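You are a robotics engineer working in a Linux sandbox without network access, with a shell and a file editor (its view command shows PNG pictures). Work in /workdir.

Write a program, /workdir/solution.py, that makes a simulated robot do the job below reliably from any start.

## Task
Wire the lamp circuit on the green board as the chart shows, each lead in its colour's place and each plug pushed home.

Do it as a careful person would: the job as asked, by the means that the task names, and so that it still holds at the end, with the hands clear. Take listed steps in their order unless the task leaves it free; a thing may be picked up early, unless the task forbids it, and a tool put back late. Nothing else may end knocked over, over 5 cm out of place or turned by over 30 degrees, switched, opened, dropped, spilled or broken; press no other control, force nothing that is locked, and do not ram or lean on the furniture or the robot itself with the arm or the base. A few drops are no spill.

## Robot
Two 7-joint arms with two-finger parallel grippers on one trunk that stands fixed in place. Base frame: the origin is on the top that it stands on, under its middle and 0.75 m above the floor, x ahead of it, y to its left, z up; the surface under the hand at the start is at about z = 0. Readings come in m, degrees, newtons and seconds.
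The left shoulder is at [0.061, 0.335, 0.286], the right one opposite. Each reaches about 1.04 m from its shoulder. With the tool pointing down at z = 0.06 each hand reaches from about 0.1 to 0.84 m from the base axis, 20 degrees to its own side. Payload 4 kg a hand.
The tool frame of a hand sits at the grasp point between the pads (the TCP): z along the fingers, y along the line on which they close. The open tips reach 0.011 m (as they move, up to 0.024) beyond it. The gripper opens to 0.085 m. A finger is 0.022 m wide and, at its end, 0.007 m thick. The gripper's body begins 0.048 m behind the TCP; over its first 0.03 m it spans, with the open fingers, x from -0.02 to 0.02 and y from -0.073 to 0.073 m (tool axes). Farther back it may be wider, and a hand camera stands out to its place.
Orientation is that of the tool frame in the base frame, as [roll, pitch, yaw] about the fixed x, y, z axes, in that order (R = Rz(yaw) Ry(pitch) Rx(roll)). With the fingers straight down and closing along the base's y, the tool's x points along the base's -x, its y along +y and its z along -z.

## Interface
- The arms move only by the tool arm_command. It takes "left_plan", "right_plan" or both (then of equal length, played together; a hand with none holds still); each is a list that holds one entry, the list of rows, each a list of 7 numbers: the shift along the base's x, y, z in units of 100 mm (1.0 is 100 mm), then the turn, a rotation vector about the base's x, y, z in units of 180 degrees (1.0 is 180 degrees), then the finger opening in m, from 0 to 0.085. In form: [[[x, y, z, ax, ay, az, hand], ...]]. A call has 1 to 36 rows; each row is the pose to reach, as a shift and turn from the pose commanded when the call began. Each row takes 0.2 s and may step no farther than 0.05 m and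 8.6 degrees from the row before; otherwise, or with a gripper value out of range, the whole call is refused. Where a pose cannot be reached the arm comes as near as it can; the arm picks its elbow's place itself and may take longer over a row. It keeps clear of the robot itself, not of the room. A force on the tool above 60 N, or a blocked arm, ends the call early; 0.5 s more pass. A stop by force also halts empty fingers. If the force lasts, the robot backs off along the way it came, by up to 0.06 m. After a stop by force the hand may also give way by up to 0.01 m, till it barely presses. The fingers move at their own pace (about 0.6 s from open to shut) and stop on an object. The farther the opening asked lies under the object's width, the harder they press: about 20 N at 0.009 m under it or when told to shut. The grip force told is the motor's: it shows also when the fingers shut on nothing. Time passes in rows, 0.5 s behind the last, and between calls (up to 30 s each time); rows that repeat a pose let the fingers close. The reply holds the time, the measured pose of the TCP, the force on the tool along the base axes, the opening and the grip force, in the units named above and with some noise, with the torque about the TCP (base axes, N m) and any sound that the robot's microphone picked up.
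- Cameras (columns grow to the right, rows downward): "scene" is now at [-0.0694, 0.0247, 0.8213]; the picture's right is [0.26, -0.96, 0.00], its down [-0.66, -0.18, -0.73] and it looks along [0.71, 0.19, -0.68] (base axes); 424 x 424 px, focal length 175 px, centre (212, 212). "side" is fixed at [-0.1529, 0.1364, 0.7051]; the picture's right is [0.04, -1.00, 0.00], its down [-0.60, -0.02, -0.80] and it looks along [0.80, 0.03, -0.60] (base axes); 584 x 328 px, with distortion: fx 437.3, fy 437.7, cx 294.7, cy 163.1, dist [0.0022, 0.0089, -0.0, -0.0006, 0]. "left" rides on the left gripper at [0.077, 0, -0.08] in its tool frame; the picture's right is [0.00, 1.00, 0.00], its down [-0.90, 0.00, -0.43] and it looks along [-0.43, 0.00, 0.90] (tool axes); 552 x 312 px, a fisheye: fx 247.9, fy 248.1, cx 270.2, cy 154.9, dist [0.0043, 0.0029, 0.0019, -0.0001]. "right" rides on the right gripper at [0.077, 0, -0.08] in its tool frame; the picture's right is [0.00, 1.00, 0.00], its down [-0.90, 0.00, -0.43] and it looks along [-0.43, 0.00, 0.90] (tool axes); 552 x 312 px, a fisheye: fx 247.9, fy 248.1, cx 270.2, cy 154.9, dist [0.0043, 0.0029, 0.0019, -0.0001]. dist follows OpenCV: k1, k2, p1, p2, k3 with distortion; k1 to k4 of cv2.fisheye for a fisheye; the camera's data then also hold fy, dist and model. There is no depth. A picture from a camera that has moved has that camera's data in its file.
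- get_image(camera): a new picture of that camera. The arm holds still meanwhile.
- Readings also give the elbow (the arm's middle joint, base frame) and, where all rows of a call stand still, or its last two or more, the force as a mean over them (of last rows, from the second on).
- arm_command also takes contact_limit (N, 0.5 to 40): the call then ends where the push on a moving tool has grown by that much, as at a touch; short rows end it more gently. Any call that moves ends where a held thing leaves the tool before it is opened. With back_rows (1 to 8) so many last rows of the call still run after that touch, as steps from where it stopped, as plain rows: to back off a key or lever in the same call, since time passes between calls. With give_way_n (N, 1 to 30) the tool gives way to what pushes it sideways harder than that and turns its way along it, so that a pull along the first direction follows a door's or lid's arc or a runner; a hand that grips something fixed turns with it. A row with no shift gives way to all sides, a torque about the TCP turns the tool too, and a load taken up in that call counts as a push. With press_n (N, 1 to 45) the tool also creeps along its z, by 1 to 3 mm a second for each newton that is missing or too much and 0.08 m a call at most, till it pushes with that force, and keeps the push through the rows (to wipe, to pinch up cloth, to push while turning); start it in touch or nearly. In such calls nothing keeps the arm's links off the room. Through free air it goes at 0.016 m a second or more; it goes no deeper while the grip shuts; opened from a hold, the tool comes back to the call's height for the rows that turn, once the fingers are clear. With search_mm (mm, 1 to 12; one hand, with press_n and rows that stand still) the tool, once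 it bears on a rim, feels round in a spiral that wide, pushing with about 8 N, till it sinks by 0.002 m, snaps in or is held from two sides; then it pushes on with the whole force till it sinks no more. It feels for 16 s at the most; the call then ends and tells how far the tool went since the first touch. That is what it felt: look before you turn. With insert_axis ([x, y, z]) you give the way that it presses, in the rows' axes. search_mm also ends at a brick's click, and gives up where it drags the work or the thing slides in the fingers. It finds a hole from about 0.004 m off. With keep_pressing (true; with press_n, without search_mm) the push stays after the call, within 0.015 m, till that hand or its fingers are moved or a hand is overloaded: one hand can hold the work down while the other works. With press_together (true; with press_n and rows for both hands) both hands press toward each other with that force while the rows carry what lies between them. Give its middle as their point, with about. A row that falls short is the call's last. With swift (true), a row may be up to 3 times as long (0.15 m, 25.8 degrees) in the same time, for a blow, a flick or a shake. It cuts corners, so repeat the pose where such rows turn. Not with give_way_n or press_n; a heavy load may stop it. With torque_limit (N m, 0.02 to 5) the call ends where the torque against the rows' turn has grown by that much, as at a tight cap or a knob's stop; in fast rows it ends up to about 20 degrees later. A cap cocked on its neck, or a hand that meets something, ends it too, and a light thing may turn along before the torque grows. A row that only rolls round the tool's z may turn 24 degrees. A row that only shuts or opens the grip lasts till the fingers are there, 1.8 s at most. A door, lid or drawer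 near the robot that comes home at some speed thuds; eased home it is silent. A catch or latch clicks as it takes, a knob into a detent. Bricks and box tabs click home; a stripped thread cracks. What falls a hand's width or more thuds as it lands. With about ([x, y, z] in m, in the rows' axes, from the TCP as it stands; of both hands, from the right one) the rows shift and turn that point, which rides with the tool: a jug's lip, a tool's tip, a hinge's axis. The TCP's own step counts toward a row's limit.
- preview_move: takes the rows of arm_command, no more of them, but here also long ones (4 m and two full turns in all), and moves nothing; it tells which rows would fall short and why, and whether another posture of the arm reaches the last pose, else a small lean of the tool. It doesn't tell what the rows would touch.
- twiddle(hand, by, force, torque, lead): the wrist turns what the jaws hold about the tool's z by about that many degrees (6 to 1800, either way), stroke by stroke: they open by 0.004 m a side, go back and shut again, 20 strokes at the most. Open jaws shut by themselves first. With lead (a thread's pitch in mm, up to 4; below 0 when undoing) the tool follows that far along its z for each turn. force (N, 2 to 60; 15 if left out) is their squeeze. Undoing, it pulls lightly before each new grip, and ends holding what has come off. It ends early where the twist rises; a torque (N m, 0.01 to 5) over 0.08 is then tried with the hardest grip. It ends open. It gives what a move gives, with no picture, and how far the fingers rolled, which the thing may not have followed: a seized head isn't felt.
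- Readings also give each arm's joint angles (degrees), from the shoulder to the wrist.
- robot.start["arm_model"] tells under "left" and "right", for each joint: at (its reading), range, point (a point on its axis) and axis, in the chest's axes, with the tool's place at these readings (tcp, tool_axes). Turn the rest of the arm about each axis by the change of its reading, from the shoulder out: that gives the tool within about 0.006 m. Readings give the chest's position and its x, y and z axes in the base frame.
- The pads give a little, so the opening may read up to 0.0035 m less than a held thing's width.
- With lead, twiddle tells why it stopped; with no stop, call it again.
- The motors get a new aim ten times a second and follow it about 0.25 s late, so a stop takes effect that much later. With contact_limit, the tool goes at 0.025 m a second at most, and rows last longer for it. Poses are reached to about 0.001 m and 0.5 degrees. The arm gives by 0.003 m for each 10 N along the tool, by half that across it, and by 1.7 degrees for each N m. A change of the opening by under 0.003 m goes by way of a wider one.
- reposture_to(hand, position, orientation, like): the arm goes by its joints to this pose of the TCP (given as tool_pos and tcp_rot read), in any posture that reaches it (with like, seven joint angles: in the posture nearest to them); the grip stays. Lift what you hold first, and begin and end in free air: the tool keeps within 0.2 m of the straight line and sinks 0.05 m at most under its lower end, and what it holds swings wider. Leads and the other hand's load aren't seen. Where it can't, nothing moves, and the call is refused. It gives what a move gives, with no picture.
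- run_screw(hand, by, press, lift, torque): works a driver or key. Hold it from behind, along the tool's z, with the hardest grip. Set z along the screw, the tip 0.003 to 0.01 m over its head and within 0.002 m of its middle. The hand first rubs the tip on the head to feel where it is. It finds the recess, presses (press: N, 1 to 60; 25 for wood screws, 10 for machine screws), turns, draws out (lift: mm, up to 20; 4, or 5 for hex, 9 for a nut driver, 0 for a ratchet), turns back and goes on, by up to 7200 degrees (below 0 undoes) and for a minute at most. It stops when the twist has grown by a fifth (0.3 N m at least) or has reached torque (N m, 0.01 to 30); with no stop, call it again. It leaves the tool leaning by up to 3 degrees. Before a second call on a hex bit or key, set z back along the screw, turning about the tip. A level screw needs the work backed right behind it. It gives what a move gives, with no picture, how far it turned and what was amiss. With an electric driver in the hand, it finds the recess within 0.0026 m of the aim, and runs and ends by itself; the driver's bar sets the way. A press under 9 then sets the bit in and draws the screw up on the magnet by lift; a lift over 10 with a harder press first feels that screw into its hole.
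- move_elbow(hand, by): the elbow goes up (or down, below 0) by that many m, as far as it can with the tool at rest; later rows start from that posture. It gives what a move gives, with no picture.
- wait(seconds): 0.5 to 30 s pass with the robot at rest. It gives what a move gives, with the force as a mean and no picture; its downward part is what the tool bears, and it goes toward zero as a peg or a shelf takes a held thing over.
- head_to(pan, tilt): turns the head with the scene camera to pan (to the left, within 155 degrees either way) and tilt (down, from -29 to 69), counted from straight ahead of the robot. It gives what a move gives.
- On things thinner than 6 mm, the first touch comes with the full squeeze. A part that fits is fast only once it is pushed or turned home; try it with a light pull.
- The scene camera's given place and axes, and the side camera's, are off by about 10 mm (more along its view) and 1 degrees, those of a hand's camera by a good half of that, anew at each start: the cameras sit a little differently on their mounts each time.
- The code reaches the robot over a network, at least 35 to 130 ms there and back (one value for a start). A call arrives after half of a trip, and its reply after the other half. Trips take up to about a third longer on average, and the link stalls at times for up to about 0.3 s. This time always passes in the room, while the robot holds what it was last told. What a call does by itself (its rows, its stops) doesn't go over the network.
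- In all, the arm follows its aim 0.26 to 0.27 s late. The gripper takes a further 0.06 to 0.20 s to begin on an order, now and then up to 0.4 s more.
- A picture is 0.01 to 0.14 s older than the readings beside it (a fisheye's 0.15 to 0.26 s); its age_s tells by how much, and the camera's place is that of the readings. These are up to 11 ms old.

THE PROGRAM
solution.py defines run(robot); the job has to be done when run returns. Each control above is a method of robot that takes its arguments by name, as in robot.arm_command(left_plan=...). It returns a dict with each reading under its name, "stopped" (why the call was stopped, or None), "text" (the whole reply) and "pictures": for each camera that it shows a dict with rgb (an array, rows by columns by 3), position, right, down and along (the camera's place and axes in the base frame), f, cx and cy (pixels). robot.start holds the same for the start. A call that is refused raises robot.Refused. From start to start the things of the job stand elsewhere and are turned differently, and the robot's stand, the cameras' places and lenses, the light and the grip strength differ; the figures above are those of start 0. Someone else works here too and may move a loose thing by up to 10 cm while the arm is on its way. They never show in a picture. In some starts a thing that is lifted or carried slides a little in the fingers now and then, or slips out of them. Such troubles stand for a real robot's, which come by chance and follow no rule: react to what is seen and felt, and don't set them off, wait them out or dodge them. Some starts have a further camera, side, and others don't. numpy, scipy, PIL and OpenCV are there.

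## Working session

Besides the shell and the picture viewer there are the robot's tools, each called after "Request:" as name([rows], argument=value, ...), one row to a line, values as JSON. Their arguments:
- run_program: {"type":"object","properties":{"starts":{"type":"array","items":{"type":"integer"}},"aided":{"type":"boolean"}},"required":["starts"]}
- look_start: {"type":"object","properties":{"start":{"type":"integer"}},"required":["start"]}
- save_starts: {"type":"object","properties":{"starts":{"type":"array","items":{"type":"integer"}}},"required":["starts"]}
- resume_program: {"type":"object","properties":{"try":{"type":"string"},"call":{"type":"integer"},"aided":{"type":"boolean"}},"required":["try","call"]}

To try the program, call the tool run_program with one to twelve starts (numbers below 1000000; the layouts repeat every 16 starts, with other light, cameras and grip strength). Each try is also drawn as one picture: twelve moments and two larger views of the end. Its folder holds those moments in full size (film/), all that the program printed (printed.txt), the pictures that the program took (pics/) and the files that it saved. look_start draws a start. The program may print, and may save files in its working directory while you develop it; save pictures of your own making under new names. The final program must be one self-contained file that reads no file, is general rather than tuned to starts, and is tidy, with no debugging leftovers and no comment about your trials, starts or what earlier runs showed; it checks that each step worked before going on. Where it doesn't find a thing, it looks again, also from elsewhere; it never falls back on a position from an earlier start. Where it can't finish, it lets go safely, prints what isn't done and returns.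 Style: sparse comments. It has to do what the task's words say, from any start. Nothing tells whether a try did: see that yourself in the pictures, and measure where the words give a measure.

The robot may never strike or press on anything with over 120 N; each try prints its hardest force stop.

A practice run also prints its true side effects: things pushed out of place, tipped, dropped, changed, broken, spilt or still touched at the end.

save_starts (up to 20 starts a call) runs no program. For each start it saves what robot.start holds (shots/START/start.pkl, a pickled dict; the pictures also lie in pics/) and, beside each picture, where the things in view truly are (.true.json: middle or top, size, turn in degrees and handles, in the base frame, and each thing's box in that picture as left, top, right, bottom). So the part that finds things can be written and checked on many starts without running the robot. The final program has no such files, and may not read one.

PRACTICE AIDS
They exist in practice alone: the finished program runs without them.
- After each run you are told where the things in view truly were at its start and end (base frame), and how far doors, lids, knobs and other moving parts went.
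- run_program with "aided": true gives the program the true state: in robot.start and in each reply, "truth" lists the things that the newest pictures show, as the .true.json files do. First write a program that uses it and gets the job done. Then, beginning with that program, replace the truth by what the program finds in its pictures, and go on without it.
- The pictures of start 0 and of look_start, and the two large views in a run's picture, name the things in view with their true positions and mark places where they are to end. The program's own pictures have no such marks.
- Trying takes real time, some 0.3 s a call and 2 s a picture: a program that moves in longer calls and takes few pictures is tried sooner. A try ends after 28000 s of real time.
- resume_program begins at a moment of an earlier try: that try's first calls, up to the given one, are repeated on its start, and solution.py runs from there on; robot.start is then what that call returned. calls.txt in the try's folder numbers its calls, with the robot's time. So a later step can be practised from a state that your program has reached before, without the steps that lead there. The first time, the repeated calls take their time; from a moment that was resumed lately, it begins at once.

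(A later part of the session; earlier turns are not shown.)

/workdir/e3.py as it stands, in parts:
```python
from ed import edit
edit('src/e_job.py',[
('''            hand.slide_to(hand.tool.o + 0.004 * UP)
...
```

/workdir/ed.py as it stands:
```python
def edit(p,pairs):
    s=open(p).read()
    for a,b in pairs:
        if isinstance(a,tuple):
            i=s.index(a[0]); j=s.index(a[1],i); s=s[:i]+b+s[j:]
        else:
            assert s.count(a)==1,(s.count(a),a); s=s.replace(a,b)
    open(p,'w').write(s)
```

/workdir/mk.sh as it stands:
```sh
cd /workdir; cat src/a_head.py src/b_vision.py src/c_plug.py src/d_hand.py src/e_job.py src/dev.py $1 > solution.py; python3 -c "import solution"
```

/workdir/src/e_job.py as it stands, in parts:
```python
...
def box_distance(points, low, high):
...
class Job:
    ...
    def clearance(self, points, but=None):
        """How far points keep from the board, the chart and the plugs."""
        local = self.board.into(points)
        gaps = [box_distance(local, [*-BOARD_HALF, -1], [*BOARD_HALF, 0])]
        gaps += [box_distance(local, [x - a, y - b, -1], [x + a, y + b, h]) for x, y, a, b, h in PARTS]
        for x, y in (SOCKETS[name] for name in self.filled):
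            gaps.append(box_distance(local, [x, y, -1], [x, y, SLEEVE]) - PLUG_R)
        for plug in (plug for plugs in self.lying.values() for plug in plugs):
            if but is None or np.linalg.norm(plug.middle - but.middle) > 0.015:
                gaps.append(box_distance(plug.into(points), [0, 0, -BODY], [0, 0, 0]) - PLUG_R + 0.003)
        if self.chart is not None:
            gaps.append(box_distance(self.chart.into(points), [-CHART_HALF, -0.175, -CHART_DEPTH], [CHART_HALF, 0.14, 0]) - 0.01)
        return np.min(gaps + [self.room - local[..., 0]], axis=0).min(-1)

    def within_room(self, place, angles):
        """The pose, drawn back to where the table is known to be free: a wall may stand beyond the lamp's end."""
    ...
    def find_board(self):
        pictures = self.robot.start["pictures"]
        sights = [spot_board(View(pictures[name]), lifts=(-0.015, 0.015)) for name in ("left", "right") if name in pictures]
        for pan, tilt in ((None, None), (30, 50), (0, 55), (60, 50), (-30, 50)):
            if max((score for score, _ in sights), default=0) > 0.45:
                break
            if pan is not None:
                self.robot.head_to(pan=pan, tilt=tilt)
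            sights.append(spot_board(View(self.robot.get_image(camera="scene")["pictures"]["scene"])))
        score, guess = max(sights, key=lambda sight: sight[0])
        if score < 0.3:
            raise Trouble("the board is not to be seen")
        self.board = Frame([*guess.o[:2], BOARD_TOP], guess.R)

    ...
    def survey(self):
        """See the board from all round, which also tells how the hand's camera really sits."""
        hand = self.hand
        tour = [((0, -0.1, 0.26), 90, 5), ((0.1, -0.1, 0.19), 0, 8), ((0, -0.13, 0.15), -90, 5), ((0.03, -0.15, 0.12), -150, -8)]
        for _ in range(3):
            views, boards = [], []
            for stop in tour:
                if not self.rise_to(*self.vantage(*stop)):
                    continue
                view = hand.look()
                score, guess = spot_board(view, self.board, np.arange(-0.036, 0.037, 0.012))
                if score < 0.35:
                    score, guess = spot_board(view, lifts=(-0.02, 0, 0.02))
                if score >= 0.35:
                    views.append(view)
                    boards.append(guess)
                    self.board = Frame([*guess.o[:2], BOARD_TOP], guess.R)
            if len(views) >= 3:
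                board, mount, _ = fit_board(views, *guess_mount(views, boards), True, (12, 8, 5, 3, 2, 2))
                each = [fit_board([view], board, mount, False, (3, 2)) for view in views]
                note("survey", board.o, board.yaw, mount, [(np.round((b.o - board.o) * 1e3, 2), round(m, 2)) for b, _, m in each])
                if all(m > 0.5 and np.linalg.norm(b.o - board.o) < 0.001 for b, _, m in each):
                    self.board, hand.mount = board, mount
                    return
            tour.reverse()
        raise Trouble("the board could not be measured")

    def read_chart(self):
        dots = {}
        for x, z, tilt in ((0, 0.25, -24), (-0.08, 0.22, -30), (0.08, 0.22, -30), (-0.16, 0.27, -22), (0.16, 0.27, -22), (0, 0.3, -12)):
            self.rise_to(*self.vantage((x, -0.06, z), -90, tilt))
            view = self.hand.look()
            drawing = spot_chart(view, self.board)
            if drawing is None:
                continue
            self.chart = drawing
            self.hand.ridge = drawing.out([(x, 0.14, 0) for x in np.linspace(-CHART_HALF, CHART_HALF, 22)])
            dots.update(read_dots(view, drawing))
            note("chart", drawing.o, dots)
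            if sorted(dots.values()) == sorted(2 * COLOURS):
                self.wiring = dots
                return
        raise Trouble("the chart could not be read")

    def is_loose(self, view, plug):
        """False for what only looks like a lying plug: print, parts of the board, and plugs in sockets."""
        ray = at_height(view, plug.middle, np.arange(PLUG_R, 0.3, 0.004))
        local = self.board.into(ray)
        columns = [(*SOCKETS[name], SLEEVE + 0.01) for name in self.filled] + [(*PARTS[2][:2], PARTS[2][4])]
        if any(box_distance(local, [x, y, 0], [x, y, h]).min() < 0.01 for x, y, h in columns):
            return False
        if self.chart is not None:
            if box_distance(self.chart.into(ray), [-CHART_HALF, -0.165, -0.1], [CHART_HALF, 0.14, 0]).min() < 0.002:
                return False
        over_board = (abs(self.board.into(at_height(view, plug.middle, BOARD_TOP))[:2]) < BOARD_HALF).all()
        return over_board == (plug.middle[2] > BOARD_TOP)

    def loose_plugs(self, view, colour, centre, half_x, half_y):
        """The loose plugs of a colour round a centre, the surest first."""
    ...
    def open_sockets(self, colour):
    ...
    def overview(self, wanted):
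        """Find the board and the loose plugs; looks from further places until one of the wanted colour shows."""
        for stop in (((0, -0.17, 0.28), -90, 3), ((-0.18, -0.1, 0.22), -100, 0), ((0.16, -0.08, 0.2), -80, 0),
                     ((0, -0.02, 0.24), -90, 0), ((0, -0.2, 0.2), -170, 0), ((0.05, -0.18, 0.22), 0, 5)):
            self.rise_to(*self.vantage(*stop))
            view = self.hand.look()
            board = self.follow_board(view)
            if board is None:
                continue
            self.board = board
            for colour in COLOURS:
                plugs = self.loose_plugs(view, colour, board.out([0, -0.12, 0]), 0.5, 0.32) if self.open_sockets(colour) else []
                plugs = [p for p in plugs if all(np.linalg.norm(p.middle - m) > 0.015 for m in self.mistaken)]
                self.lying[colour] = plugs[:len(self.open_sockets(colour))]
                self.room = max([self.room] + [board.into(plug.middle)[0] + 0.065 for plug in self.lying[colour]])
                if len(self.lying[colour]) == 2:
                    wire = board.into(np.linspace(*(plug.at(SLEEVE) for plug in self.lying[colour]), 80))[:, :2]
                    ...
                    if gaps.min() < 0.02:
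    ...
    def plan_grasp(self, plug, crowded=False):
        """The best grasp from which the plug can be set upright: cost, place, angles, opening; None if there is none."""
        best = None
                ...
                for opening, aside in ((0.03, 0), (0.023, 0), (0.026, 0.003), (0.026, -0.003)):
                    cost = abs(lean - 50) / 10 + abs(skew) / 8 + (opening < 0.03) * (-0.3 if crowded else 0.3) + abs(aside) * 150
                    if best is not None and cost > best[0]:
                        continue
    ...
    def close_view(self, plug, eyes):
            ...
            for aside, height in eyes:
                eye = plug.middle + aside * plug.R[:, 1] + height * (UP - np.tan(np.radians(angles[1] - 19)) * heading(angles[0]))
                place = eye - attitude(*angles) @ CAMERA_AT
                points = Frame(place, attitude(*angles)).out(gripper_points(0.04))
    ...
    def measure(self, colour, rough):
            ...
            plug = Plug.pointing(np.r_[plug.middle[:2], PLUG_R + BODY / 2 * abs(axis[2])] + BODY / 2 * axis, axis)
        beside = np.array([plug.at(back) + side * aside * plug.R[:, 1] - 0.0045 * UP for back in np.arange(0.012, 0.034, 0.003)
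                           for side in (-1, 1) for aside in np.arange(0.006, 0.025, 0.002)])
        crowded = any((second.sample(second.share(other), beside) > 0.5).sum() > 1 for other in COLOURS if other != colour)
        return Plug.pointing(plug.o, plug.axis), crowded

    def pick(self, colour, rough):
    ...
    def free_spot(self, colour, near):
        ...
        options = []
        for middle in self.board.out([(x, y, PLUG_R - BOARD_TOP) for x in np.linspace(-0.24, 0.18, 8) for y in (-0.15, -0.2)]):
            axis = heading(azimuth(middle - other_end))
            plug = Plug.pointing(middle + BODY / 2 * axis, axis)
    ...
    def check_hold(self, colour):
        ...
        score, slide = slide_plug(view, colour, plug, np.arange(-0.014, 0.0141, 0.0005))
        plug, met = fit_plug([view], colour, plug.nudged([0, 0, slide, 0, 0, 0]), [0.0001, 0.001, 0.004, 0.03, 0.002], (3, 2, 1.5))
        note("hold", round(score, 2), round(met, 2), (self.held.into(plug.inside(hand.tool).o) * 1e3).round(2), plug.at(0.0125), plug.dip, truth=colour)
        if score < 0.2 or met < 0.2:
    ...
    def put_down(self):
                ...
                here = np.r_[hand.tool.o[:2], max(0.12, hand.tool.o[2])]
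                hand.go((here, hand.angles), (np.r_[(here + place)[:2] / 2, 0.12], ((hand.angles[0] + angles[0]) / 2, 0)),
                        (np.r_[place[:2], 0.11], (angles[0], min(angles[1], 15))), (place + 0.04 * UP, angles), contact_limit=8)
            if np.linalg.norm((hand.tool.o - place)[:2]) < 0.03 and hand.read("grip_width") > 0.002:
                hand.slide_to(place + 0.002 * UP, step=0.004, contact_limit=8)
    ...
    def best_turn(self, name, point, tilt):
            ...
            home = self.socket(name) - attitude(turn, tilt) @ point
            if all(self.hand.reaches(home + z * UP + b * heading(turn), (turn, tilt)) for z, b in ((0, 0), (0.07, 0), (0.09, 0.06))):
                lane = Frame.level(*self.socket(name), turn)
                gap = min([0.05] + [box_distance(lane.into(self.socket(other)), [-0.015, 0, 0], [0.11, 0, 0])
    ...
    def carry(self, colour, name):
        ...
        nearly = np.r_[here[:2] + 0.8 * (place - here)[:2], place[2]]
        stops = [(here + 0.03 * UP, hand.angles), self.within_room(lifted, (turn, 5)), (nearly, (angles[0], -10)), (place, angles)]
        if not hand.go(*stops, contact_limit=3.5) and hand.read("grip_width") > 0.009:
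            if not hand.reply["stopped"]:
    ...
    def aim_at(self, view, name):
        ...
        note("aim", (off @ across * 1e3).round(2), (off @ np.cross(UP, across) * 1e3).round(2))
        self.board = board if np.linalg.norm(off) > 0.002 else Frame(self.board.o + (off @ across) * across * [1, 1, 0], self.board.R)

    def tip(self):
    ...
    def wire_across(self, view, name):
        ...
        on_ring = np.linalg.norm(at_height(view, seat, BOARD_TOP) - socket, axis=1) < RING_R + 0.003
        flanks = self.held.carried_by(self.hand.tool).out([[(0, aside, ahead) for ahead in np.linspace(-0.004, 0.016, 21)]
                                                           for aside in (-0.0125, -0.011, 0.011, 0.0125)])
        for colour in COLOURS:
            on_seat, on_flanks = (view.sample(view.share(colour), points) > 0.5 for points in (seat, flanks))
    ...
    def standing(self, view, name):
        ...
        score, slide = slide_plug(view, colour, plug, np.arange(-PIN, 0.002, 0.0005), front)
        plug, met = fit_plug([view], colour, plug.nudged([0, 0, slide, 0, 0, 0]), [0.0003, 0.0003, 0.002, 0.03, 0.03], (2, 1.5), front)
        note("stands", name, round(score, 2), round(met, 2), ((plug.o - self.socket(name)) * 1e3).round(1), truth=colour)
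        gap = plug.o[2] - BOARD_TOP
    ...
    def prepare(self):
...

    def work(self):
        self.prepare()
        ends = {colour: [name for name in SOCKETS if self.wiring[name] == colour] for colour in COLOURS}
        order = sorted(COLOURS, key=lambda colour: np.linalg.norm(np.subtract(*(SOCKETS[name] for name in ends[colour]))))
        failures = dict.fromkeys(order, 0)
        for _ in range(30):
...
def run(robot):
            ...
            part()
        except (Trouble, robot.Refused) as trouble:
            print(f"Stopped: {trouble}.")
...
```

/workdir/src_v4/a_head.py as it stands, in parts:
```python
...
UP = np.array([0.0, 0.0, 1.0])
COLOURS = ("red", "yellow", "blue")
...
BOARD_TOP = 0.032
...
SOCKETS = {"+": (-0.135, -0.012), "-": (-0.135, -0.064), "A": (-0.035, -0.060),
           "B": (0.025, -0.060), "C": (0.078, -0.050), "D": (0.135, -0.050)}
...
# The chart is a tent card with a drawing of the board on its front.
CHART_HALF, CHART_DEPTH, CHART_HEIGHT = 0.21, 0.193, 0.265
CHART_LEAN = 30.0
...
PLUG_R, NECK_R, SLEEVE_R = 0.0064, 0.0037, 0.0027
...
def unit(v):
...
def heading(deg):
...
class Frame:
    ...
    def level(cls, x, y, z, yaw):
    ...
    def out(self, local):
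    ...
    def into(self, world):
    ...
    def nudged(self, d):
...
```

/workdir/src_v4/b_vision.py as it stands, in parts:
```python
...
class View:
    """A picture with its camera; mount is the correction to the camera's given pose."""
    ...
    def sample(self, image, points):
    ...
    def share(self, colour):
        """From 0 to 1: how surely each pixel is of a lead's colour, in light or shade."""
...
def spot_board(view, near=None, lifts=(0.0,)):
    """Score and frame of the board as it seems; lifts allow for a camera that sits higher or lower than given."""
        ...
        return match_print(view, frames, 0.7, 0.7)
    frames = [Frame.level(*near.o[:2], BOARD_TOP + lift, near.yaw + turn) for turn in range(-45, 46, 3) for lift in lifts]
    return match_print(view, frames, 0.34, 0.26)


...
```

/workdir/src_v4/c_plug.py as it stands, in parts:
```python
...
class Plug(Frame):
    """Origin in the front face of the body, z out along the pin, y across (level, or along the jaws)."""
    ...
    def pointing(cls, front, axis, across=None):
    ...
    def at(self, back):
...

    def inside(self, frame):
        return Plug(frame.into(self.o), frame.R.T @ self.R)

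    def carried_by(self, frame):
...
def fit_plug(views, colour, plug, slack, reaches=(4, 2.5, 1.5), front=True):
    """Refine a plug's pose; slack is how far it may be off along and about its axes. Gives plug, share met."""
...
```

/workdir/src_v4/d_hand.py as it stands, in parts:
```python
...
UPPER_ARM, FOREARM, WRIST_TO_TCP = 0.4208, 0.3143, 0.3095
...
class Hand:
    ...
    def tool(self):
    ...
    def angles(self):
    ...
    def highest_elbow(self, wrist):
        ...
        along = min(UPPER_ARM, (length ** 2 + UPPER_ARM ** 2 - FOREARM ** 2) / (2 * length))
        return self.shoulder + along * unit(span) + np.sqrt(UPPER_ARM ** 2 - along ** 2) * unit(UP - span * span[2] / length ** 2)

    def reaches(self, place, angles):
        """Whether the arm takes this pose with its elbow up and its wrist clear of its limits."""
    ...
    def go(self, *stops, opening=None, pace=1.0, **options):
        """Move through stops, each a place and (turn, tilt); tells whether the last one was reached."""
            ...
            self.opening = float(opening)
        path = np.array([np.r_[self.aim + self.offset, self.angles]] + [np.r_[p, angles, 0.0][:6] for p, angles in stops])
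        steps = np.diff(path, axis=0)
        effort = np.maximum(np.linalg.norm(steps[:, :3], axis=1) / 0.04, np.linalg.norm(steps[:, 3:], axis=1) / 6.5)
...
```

```bash
cd /workdir && python3 - <<'E'
from ed import edit
edit('src/a_head.py',[
('CHART_HALF, CHART_DEPTH, CHART_HEIGHT = 0.21, 0.193, 0.265','CHART_HALF, CHART_DEPTH, CHART_RIDGE = 0.21, 0.193, 0.14'),
])
edit('src/b_vision.py',[
('''    frames = [Frame.level(*near.o[:2], BOARD_TOP + lift, near.yaw + turn) for turn in range(-45, 46, 3) for lift in lifts]
''','''    frames = [Frame.level(*near.o[:2], BOARD_TOP + lift, near.yaw + turn)
              for turn in range(-45, 46, 3) for lift in lifts]
'''),
])
edit('src/d_hand.py',[
('''        return self.shoulder + along * unit(span) + np.sqrt(UPPER_ARM ** 2 - along ** 2) * unit(UP - span * span[2] / length ** 2)
''','''        upward = unit(UP - span * span[2] / length ** 2)
        return self.shoulder + along * unit(span) + np.sqrt(UPPER_ARM ** 2 - along ** 2) * upward
'''),
('''        path = np.array([np.r_[self.aim + self.offset, self.angles]] + [np.r_[p, angles, 0.0][:6] for p, angles in stops])
''','''        stops = [(self.aim + self.offset, self.angles), *stops]
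        path = np.array([np.r_[place, angles, 0.0][:6] for place, angles in stops])
'''),
])
edit('src/e_job.py',[
('''            gaps.append(box_distance(self.chart.into(points), [-CHART_HALF, -0.175, -CHART_DEPTH], [CHART_HALF, 0.14, 0]) - 0.01)
''','''            card = [-CHART_HALF, -0.175, -CHART_DEPTH], [CHART_HALF, CHART_RIDGE, 0]
            gaps.append(box_distance(self.chart.into(points), *card) - 0.01)
'''),
('''        sights = [spot_board(View(pictures[name]), lifts=(-0.015, 0.015)) for name in ("left", "right") if name in pictures]
''','''        sights = [spot_board(View(pictures[name]), lifts=(-0.015, 0.015))
                  for name in ("left", "right") if name in pictures]
'''),
('''(0.1, -0.1, 0.19), 0, 8), ((0, -0.13''','''(0.1, -0.1, 0.19), 0, 8),
                ((0, -0.13'''),
('''(0.08, 0.22, -30), (-0.16, 0.27''','''(0.08, 0.22, -30),
                           (-0.16, 0.27'''),
('drawing.out([(x, 0.14, 0) for x','drawing.out([(x, CHART_RIDGE, 0) for x'),
('''            if box_distance(self.chart.into(ray), [-CHART_HALF, -0.165, -0.1], [CHART_HALF, 0.14, 0]).min() < 0.002:
''','''            card = [-CHART_HALF, -0.165, -0.1], [CHART_HALF, CHART_RIDGE, 0]
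            if box_distance(self.chart.into(ray), *card).min() < 0.002:
'''),
('''                plugs = self.loose_plugs(view, colour, board.out([0, -0.12, 0]), 0.5, 0.32) if self.open_sockets(colour) else []
                plugs = [p for p in plugs if all(np.linalg.norm(p.middle - m) > 0.015 for m in self.mistaken)]
                self.lying[colour] = plugs[:len(self.open_sockets(colour))]
''','''                count = len(self.open_sockets(colour))
                plugs = self.loose_plugs(view, colour, board.out([0, -0.12, 0]), 0.5, 0.32) if count else []
                plugs = [p for p in plugs if all(np.linalg.norm(p.middle - m) > 0.015 for m in self.mistaken)]
                self.lying[colour] = plugs[:count]
'''),
('"""The best grasp from which the plug can be set upright: cost, place, angles, opening; None if there is none."""','"""The best grasp from which the plug can be set upright, if any: cost, place, angles, opening."""'),
('''                    cost = abs(lean - 50) / 10 + abs(skew) / 8 + (opening < 0.03) * (-0.3 if crowded else 0.3) + abs(aside) * 150
''','''                    cost = abs(lean - 50) / 10 + abs(skew) / 8 + abs(aside) * 150
                    cost += (opening < 0.03) * (-0.3 if crowded else 0.3)
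'''),
('''                eye = plug.middle + aside * plug.R[:, 1] + height * (UP - np.tan(np.radians(angles[1] - 19)) * heading(angles[0]))
''','''                rise = UP - np.tan(np.radians(angles[1] - 19)) * heading(angles[0])
                eye = plug.middle + aside * plug.R[:, 1] + height * rise
'''),
(('        beside = np.array([plug.at(back)','        return Plug.pointing(plug.o, plug.axis), crowded'),'''        beside = np.array([plug.at(back) + side * aside * plug.R[:, 1] - 0.0045 * UP for side in (-1, 1)
                           for back in np.arange(0.012, 0.034, 0.003) for aside in np.arange(0.006, 0.025, 0.002)])
        crowded = any((second.sample(second.share(other), beside) > 0.5).sum() > 1
                      for other in COLOURS if other != colour)
'''),
('''        for middle in self.board.out([(x, y, PLUG_R - BOARD_TOP) for x in np.linspace(-0.24, 0.18, 8) for y in (-0.15, -0.2)]):
''','''        for x, y in product(np.linspace(-0.24, 0.18, 8), (-0.15, -0.2)):
            middle = self.board.out([x, y, PLUG_R - BOARD_TOP])
'''),
('''        plug, met = fit_plug([view], colour, plug.nudged([0, 0, slide, 0, 0, 0]), [0.0001, 0.001, 0.004, 0.03, 0.002], (3, 2, 1.5))
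''','''        plug, met = fit_plug([view], colour, plug.slid(slide), [0.0001, 0.001, 0.004, 0.03, 0.002], (3, 2, 1.5))
'''),
('''        plug, met = fit_plug([view], colour, plug.nudged([0, 0, slide, 0, 0, 0]), [0.0003, 0.0003, 0.002, 0.03, 0.03], (2, 1.5), front)
''','''        plug, met = fit_plug([view], colour, plug.slid(slide), [0.0003, 0.0003, 0.002, 0.03, 0.03], (2, 1.5), front)
'''),
(('                hand.go((here, hand.angles), (np.r_[(here','            if np.linalg.norm((hand.tool.o - place)[:2]) < 0.03 and'),'''                halfway = np.r_[(here + place)[:2] / 2, 0.12], ((hand.angles[0] + angles[0]) / 2, 0)
                above = np.r_[place[:2], 0.11], (angles[0], min(angles[1], 15))
                hand.go((here, hand.angles), halfway, above, (place + 0.04 * UP, angles), contact_limit=8)
'''),
('''            if all(self.hand.reaches(home + z * UP + b * heading(turn), (turn, tilt)) for z, b in ((0, 0), (0.07, 0), (0.09, 0.06))):
''','''            way = home, home + 0.07 * UP, home + 0.09 * UP + 0.06 * heading(turn)
            if all(self.hand.reaches(place, (turn, tilt)) for place in way):
'''),
('''self.within_room(lifted, (turn, 5)), (nearly''','''self.within_room(lifted, (turn, 5)),
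                 (nearly'''),
('''        self.board = board if np.linalg.norm(off) > 0.002 else Frame(self.board.o + (off @ across) * across * [1, 1, 0], self.board.R)
''','''        if np.linalg.norm(off) <= 0.002:
            board = Frame(self.board.o + (off @ across) * across * [1, 1, 0], self.board.R)
        self.board = board
'''),
(('        flanks = self.held.carried_by','        for colour in COLOURS:\n            on_seat'),'''        flanks = self.held.carried_by(self.hand.tool).out(
            [[(0, y, z) for z in np.linspace(-0.004, 0.016, 21)] for y in (-0.0125, -0.011, 0.011, 0.0125)])
'''),
('''        order = sorted(COLOURS, key=lambda colour: np.linalg.norm(np.subtract(*(SOCKETS[name] for name in ends[colour]))))
''','''        order = sorted(COLOURS, key=lambda colour: np.linalg.norm(np.subtract(*map(SOCKETS.get, ends[colour]))))
'''),
('''    def work(self):
        self.prepare()
''','''    def work(self):
        """The shortest link first; a lead that keeps failing waits for the others."""
        self.prepare()
'''),
])
edit('src/c_plug.py',[
('''    def inside(self, frame):
''','''    def slid(self, forward):
        return Plug(self.at(-forward), self.R)

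    def inside(self, frame):
''')])
E
python3 final.py && awk 'length>120{print FNR": "$0}' solution.py; grep -n -i -e 'start' -e 'trial' -e 'open(' -e 'truth' -e 'note' solution.py | cut -c1-140; grep -n '#' solution.py; sed -n '625,665p;1175,1330p' solution.py
```

```text
169:def solve(residuals, start):
170:    return least_squares(residuals, start, x_scale=1e-3, max_nfev=25).x
410:    for start, end, first, last, count in ((0, BODY, PLUG_R, PLUG_R, 12), (BODY, NECK, PLUG_R, NECK_R, 3),
414:                points.append((first + part * (last - first)) * side - (start + part * (end - start)) * axis)
415:                along.append(unit((last - first) * side - (end - start) * axis))
416:                inward.append(unit((last - first) * -axis - (end - start) * side))
493:        self.robot, self.side, self.reply = robot, side, robot.start
495:        self.shoulder = np.array(robot.start["chest position"]) + robot.start["arm_model"][side]["point"][1]
597:        start, axes = self.aim + self.offset, self.tool.R
598:        count = max(2, int(np.ceil(np.linalg.norm(place - start) / step)))
600:        return self.play([Frame(start + part * (place - start), axes) for part in parts], **options)
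715:        pictures = self.robot.start["pictures"]
1173:        start = hand.tool.o + 0.001 * UP
1174:        hand.slide_to(start)
1175:        free = hand.slide_to(start + 0.005 * hand.tool.R[:, 1], step=0.0005, contact_limit=2.5)
1176:        hand.slide_to(start)
13:# The board, in its own frame: x from the cells to the lamp, y to the back (m).
22:# Cell holder, switch and lamp: x, y, half length, half width, height over the board.
26:# The chart is a tent card with a drawing of the board on its front.
31:# A plug is placed by the middle of its body's front face; lengths run back from there.
77:# ---------------------------------------------------------------- pictures
173:# ---------------------------------------------------------------- board and chart
300:# ---------------------------------------------------------------- plugs
454:# ---------------------------------------------------------------- the arm
545:        # The camera's given place tells the hand's place more truly than the TCP reading does.
627:# ---------------------------------------------------------------- the job
631:# Where to feel for a hole, ahead and across from the aim; the hand's camera judges distance less well than direction.
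688:    # ---- looking
837:    # ---- picking up
1045:    # ---- plugging in
1156:                # The plug may have stayed behind in the socket.


# ---------------------------------------------------------------- the job

GRIP_BACK = 0.021
PLUG_TURN = -95.0
# Where to feel for a hole, ahead and across from the aim; the hand's camera judges distance less well than direction.
POKES = sorted(((0.0013 * i - 0.0005, 0.0015 * (j + i % 2 / 2)) for i in range(-6, 7) for j in range(-1, 2)),
               key=lambda spot: np.log1p((spot[0] / 0.0015 + 0.7) ** 2) + (spot[1] / 0.0009) ** 2)[:25]


def box_distance(points, low, high):
    q = np.maximum(np.asarray(low) - points, points - np.asarray(high))
    return np.linalg.norm(np.maximum(q, 0), axis=-1) + np.minimum(q.max(-1), 0)


def grasp_pose(plug, lean, skew=0.0, aside=0.0, depth=0.0056):
    """Place and angles of a hand that leans back over the wire by lean, its finger corners depth under the axis."""
    angles = (working_turn(azimuth(plug.axis) + skew), lean - plug.dip)
    corner = plug.at(GRIP_BACK) - depth * plug.R[:, 0] + aside * plug.R[:, 1]
    place = corner - attitude(*angles) @ FINGER_CORNER
    lowest = Frame(place, attitude(*angles)).out(gripper_points(0.02))[:, 2].min()
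    return place + max(0.0, 0.0008 - lowest) * UP, angles


class Job:
    def __init__(self, robot):
        self.robot = robot
        self.hand = Hand(robot, "left")
        self.board = self.chart = self.held = self.lay_pose = None
        self.wiring, self.caught = {}, {}
        self.lying = {colour: [] for colour in COLOURS}
        self.filled, self.snapped, self.home, self.checked = set(), set(), set(), set()
        self.side = PLUG_TURN
        self.mistaken, self.redone = [], []
        self.room = BOARD_HALF[0] + 0.1

    def socket(self, name):
        return self.board.out([*SOCKETS[name], 0])

    def front_corner(self, end):
        free = hand.slide_to(start + 0.005 * hand.tool.R[:, 1], step=0.0005, contact_limit=2.5)
        hand.slide_to(start)
        return not free

    def standing(self, view, name):
        """How far the plug in a socket seems to stand out, and whether it is clearly "home", "proud" or neither."""
        colour = self.wiring[name]
        front = not (colour == "red" and name in RED_RINGS)
        plug = Plug.pointing(self.socket(name), -UP, self.board.R[:, 0])
        score, slide = slide_plug(view, colour, plug, np.arange(-PIN, 0.002, 0.0005), front)
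        plug, met = fit_plug([view], colour, plug.slid(slide), [0.0003, 0.0003, 0.002, 0.03, 0.03], (2, 1.5), front)
        gap = plug.o[2] - BOARD_TOP
        least_score, least_met, play = (0.65, 0.55, 0.0015) if front else (0.55, 0.9, 0.0023)
        if score > least_score and met > least_met and abs(gap) < play:
            return gap, "home"
        return gap, "proud" if score > least_score - 0.05 and met > least_met and gap > play + 0.0007 else None

    def look_at(self, name):
        view = self.hand.look()
        self.aim_at(view, name)
        return self.standing(view, name)

    def let_go(self):
        hand = self.hand
        hand.grip(0.026)
        self.held = None
        hand.slide_to(hand.tool.o - 0.04 * hand.tool.R[:, 2])

    def insert(self, colour, name):
        self.enter(colour, name)
        self.snapped.discard(name)
        if self.press(self.tip()[2] - BOARD_TOP + PIN + 0.008, 15):
            self.snapped.add(name)
        elif self.hand.read("grip_width") > 0.004 and not self.pin_is_in():
            raise Trouble(f"the pin missed socket {name}")
        self.filled.add(name)
        self.let_go()
        if name in self.snapped and self.look_at(name)[1] != "proud":
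            self.home.add(name)

    def push_home(self, name):
        """Take the plug in a socket by its sleeve, and push on its shoulder."""
        hand = self.hand
        corner, tilt = FINGER_CORNER * [-1, 1, 1], -42
        turn = self.best_turn(name, corner + [0.018, 0, 0.02], tilt)

        def pose(height, back):
            return self.socket(name) + height * UP - attitude(turn, tilt) @ (corner + [0, 0, back]), (turn, tilt)

        if np.linalg.norm(hand.tool.o - pose(NECK, 0.04)[0]) > 0.06:
            self.rise_to(pose(0.12, 0.08)[0], (turn, -10), 0.026)
            hand.must_go(pose(NECK, 0.09))
        hand.must_go(pose(NECK, 0.035), opening=0.026)
        gap, state = self.look_at(name)
        height, is_home = NECK + np.clip(gap, 0.001, 0.009), state == "home"
        for _ in range(0 if is_home else 4):
            hand.go(pose(height, 0), pace=0.4)
            width = hand.shut_on(2 * NECK_R)
            if width < 0.002:
                self.filled.discard(name)
                break
            if 0.0045 < width < 0.0095:
                if self.press(height - NECK + 0.012, 20) or name not in self.snapped and self.press(0.014, 20):
                    self.snapped.add(name)
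                is_home = name in self.snapped and hand.tool.out(corner)[2] - BOARD_TOP < NECK + 0.004
                break
            height += 0.004 if width > 0.007 else -0.005
            hand.grip(0.026)
        self.let_go()
        if is_home and state != "home" and self.redone.count(name) < 2 and self.look_at(name)[1] == "proud":
            self.redone.append(name)
        elif is_home:
            self.home.add(name)
            self.checked.add(name)
            return
        if name in self.filled:
            self.unplug(name)
        raise Trouble(f"no plug went home in socket {name}")

    def unplug(self, name):
        """Draw out a plug that will not go home, as when a wire lies under it."""
        hand, colour = self.hand, self.wiring[name]
        self.filled.discard(name)
        spot = self.free_spot(colour, self.socket(name))
        place, angles = self.lay_pose = grasp_pose(spot, 50)
        self.held = spot.inside(Frame(place, attitude(*angles)))
        self.side = self.best_turn(name, self.held.o, -40)
        place, angles = self.upright(name, 0.003 - PIN)
        hand.go((place - 0.04 * attitude(*angles)[:, 2], angles), opening=0.026)
        hand.go((place, angles), pace=0.4)
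        if hand.shut_on(2 * PLUG_R) < 0.01 or not hand.slide_to(place + 0.025 * UP, step=0.002, contact_limit=14):
            self.filled.add(name)
            self.let_go()

    def inspect(self):
        """Look at the sockets from low down; a plug that is not seen to be home has to be felt."""
        doubtful = self.home - self.checked
        for x, turn in ((-0.18, -125), (0.05, -105), (-0.07, -105), (0.02, -140), (-0.16, -90), (0.13, -85)):
            if not doubtful:
                break
            self.rise_to(*self.vantage((x, -0.17, 0.13), turn, -28))
            view = self.hand.look()
            self.board = self.follow_board(view) or self.board
            doubtful = {name for name in doubtful if self.standing(view, name)[1] != "home"}
        self.home -= doubtful
        return not doubtful

    def step(self, colour):
        proud = [name for name in self.filled - self.home if self.wiring[name] == colour]
        if proud:
            return self.push_home(proud[0])
        self.overview(colour)
        plug, name = self.choose(colour)
        self.pick(colour, plug)
        self.checked.clear()
        if colour in self.caught:
            self.free_wire(colour)
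        self.carry(colour, name)
        self.insert(colour, name)

    def prepare(self):
        Hand(self.robot, "right").go((np.array([0.36, -0.33, 0.3]), (180, 0)))
        self.find_board()
        self.rise_to(np.r_[self.hand.tool.o[:2], 0.37], (165, 0))
        self.survey()
        self.read_chart()

    def work(self):
        """The shortest link first; a lead that keeps failing waits for the others."""
        self.prepare()
        ends = {colour: [name for name in SOCKETS if self.wiring[name] == colour] for colour in COLOURS}
        order = sorted(COLOURS, key=lambda colour: np.linalg.norm(np.subtract(*map(SOCKETS.get, ends[colour]))))
        failures = dict.fromkeys(order, 0)
        for _ in range(30):
            left = [colour for colour in order if not self.home.issuperset(ends[colour]) and failures[colour] < 8]
            if not left:
                if self.inspect() or max(failures.values()) >= 8:
                    break
                continue
            colour = min(left, key=lambda colour: failures[colour] // 3)
            try:
                self.step(colour)
            except (Trouble, self.robot.Refused) as trouble:
                print(f"Trying again: {trouble}.")
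                failures[colour] += 1
                self.put_down()
            if self.hand.read("grip_width") < self.hand.opening - 0.01:
                raise Trouble("the fingers do not open")

    def withdraw(self):
        self.put_down()
        if self.board is not None:
            self.rise_to(*self.vantage((0, -0.17, 0.28), -90, 3))


def run(robot):
```

```bash
cd /workdir && python3 - <<'E'
from ed import edit
edit('src/e_job.py',[
('''        self.filled, self.snapped, self.home, self.checked = set(), set(), set(), set()
''','''        # Sockets that hold a plug, were heard to snap, count as home, and were checked since the last pick.
        self.filled, self.snapped, self.home, self.checked = set(), set(), set(), set()
'''),
('''        self.hand = Hand(robot, "left")
''','''        self.setbacks = (Trouble, ValueError, robot.Refused)
        self.hand = Hand(robot, "left")
'''),
('except (Trouble, self.robot.Refused) as trouble','except self.setbacks as trouble'),
('except (Trouble, robot.Refused) as trouble','except job.setbacks as trouble'),
])
E
sh mk.sh
```

```text
(no output)
```

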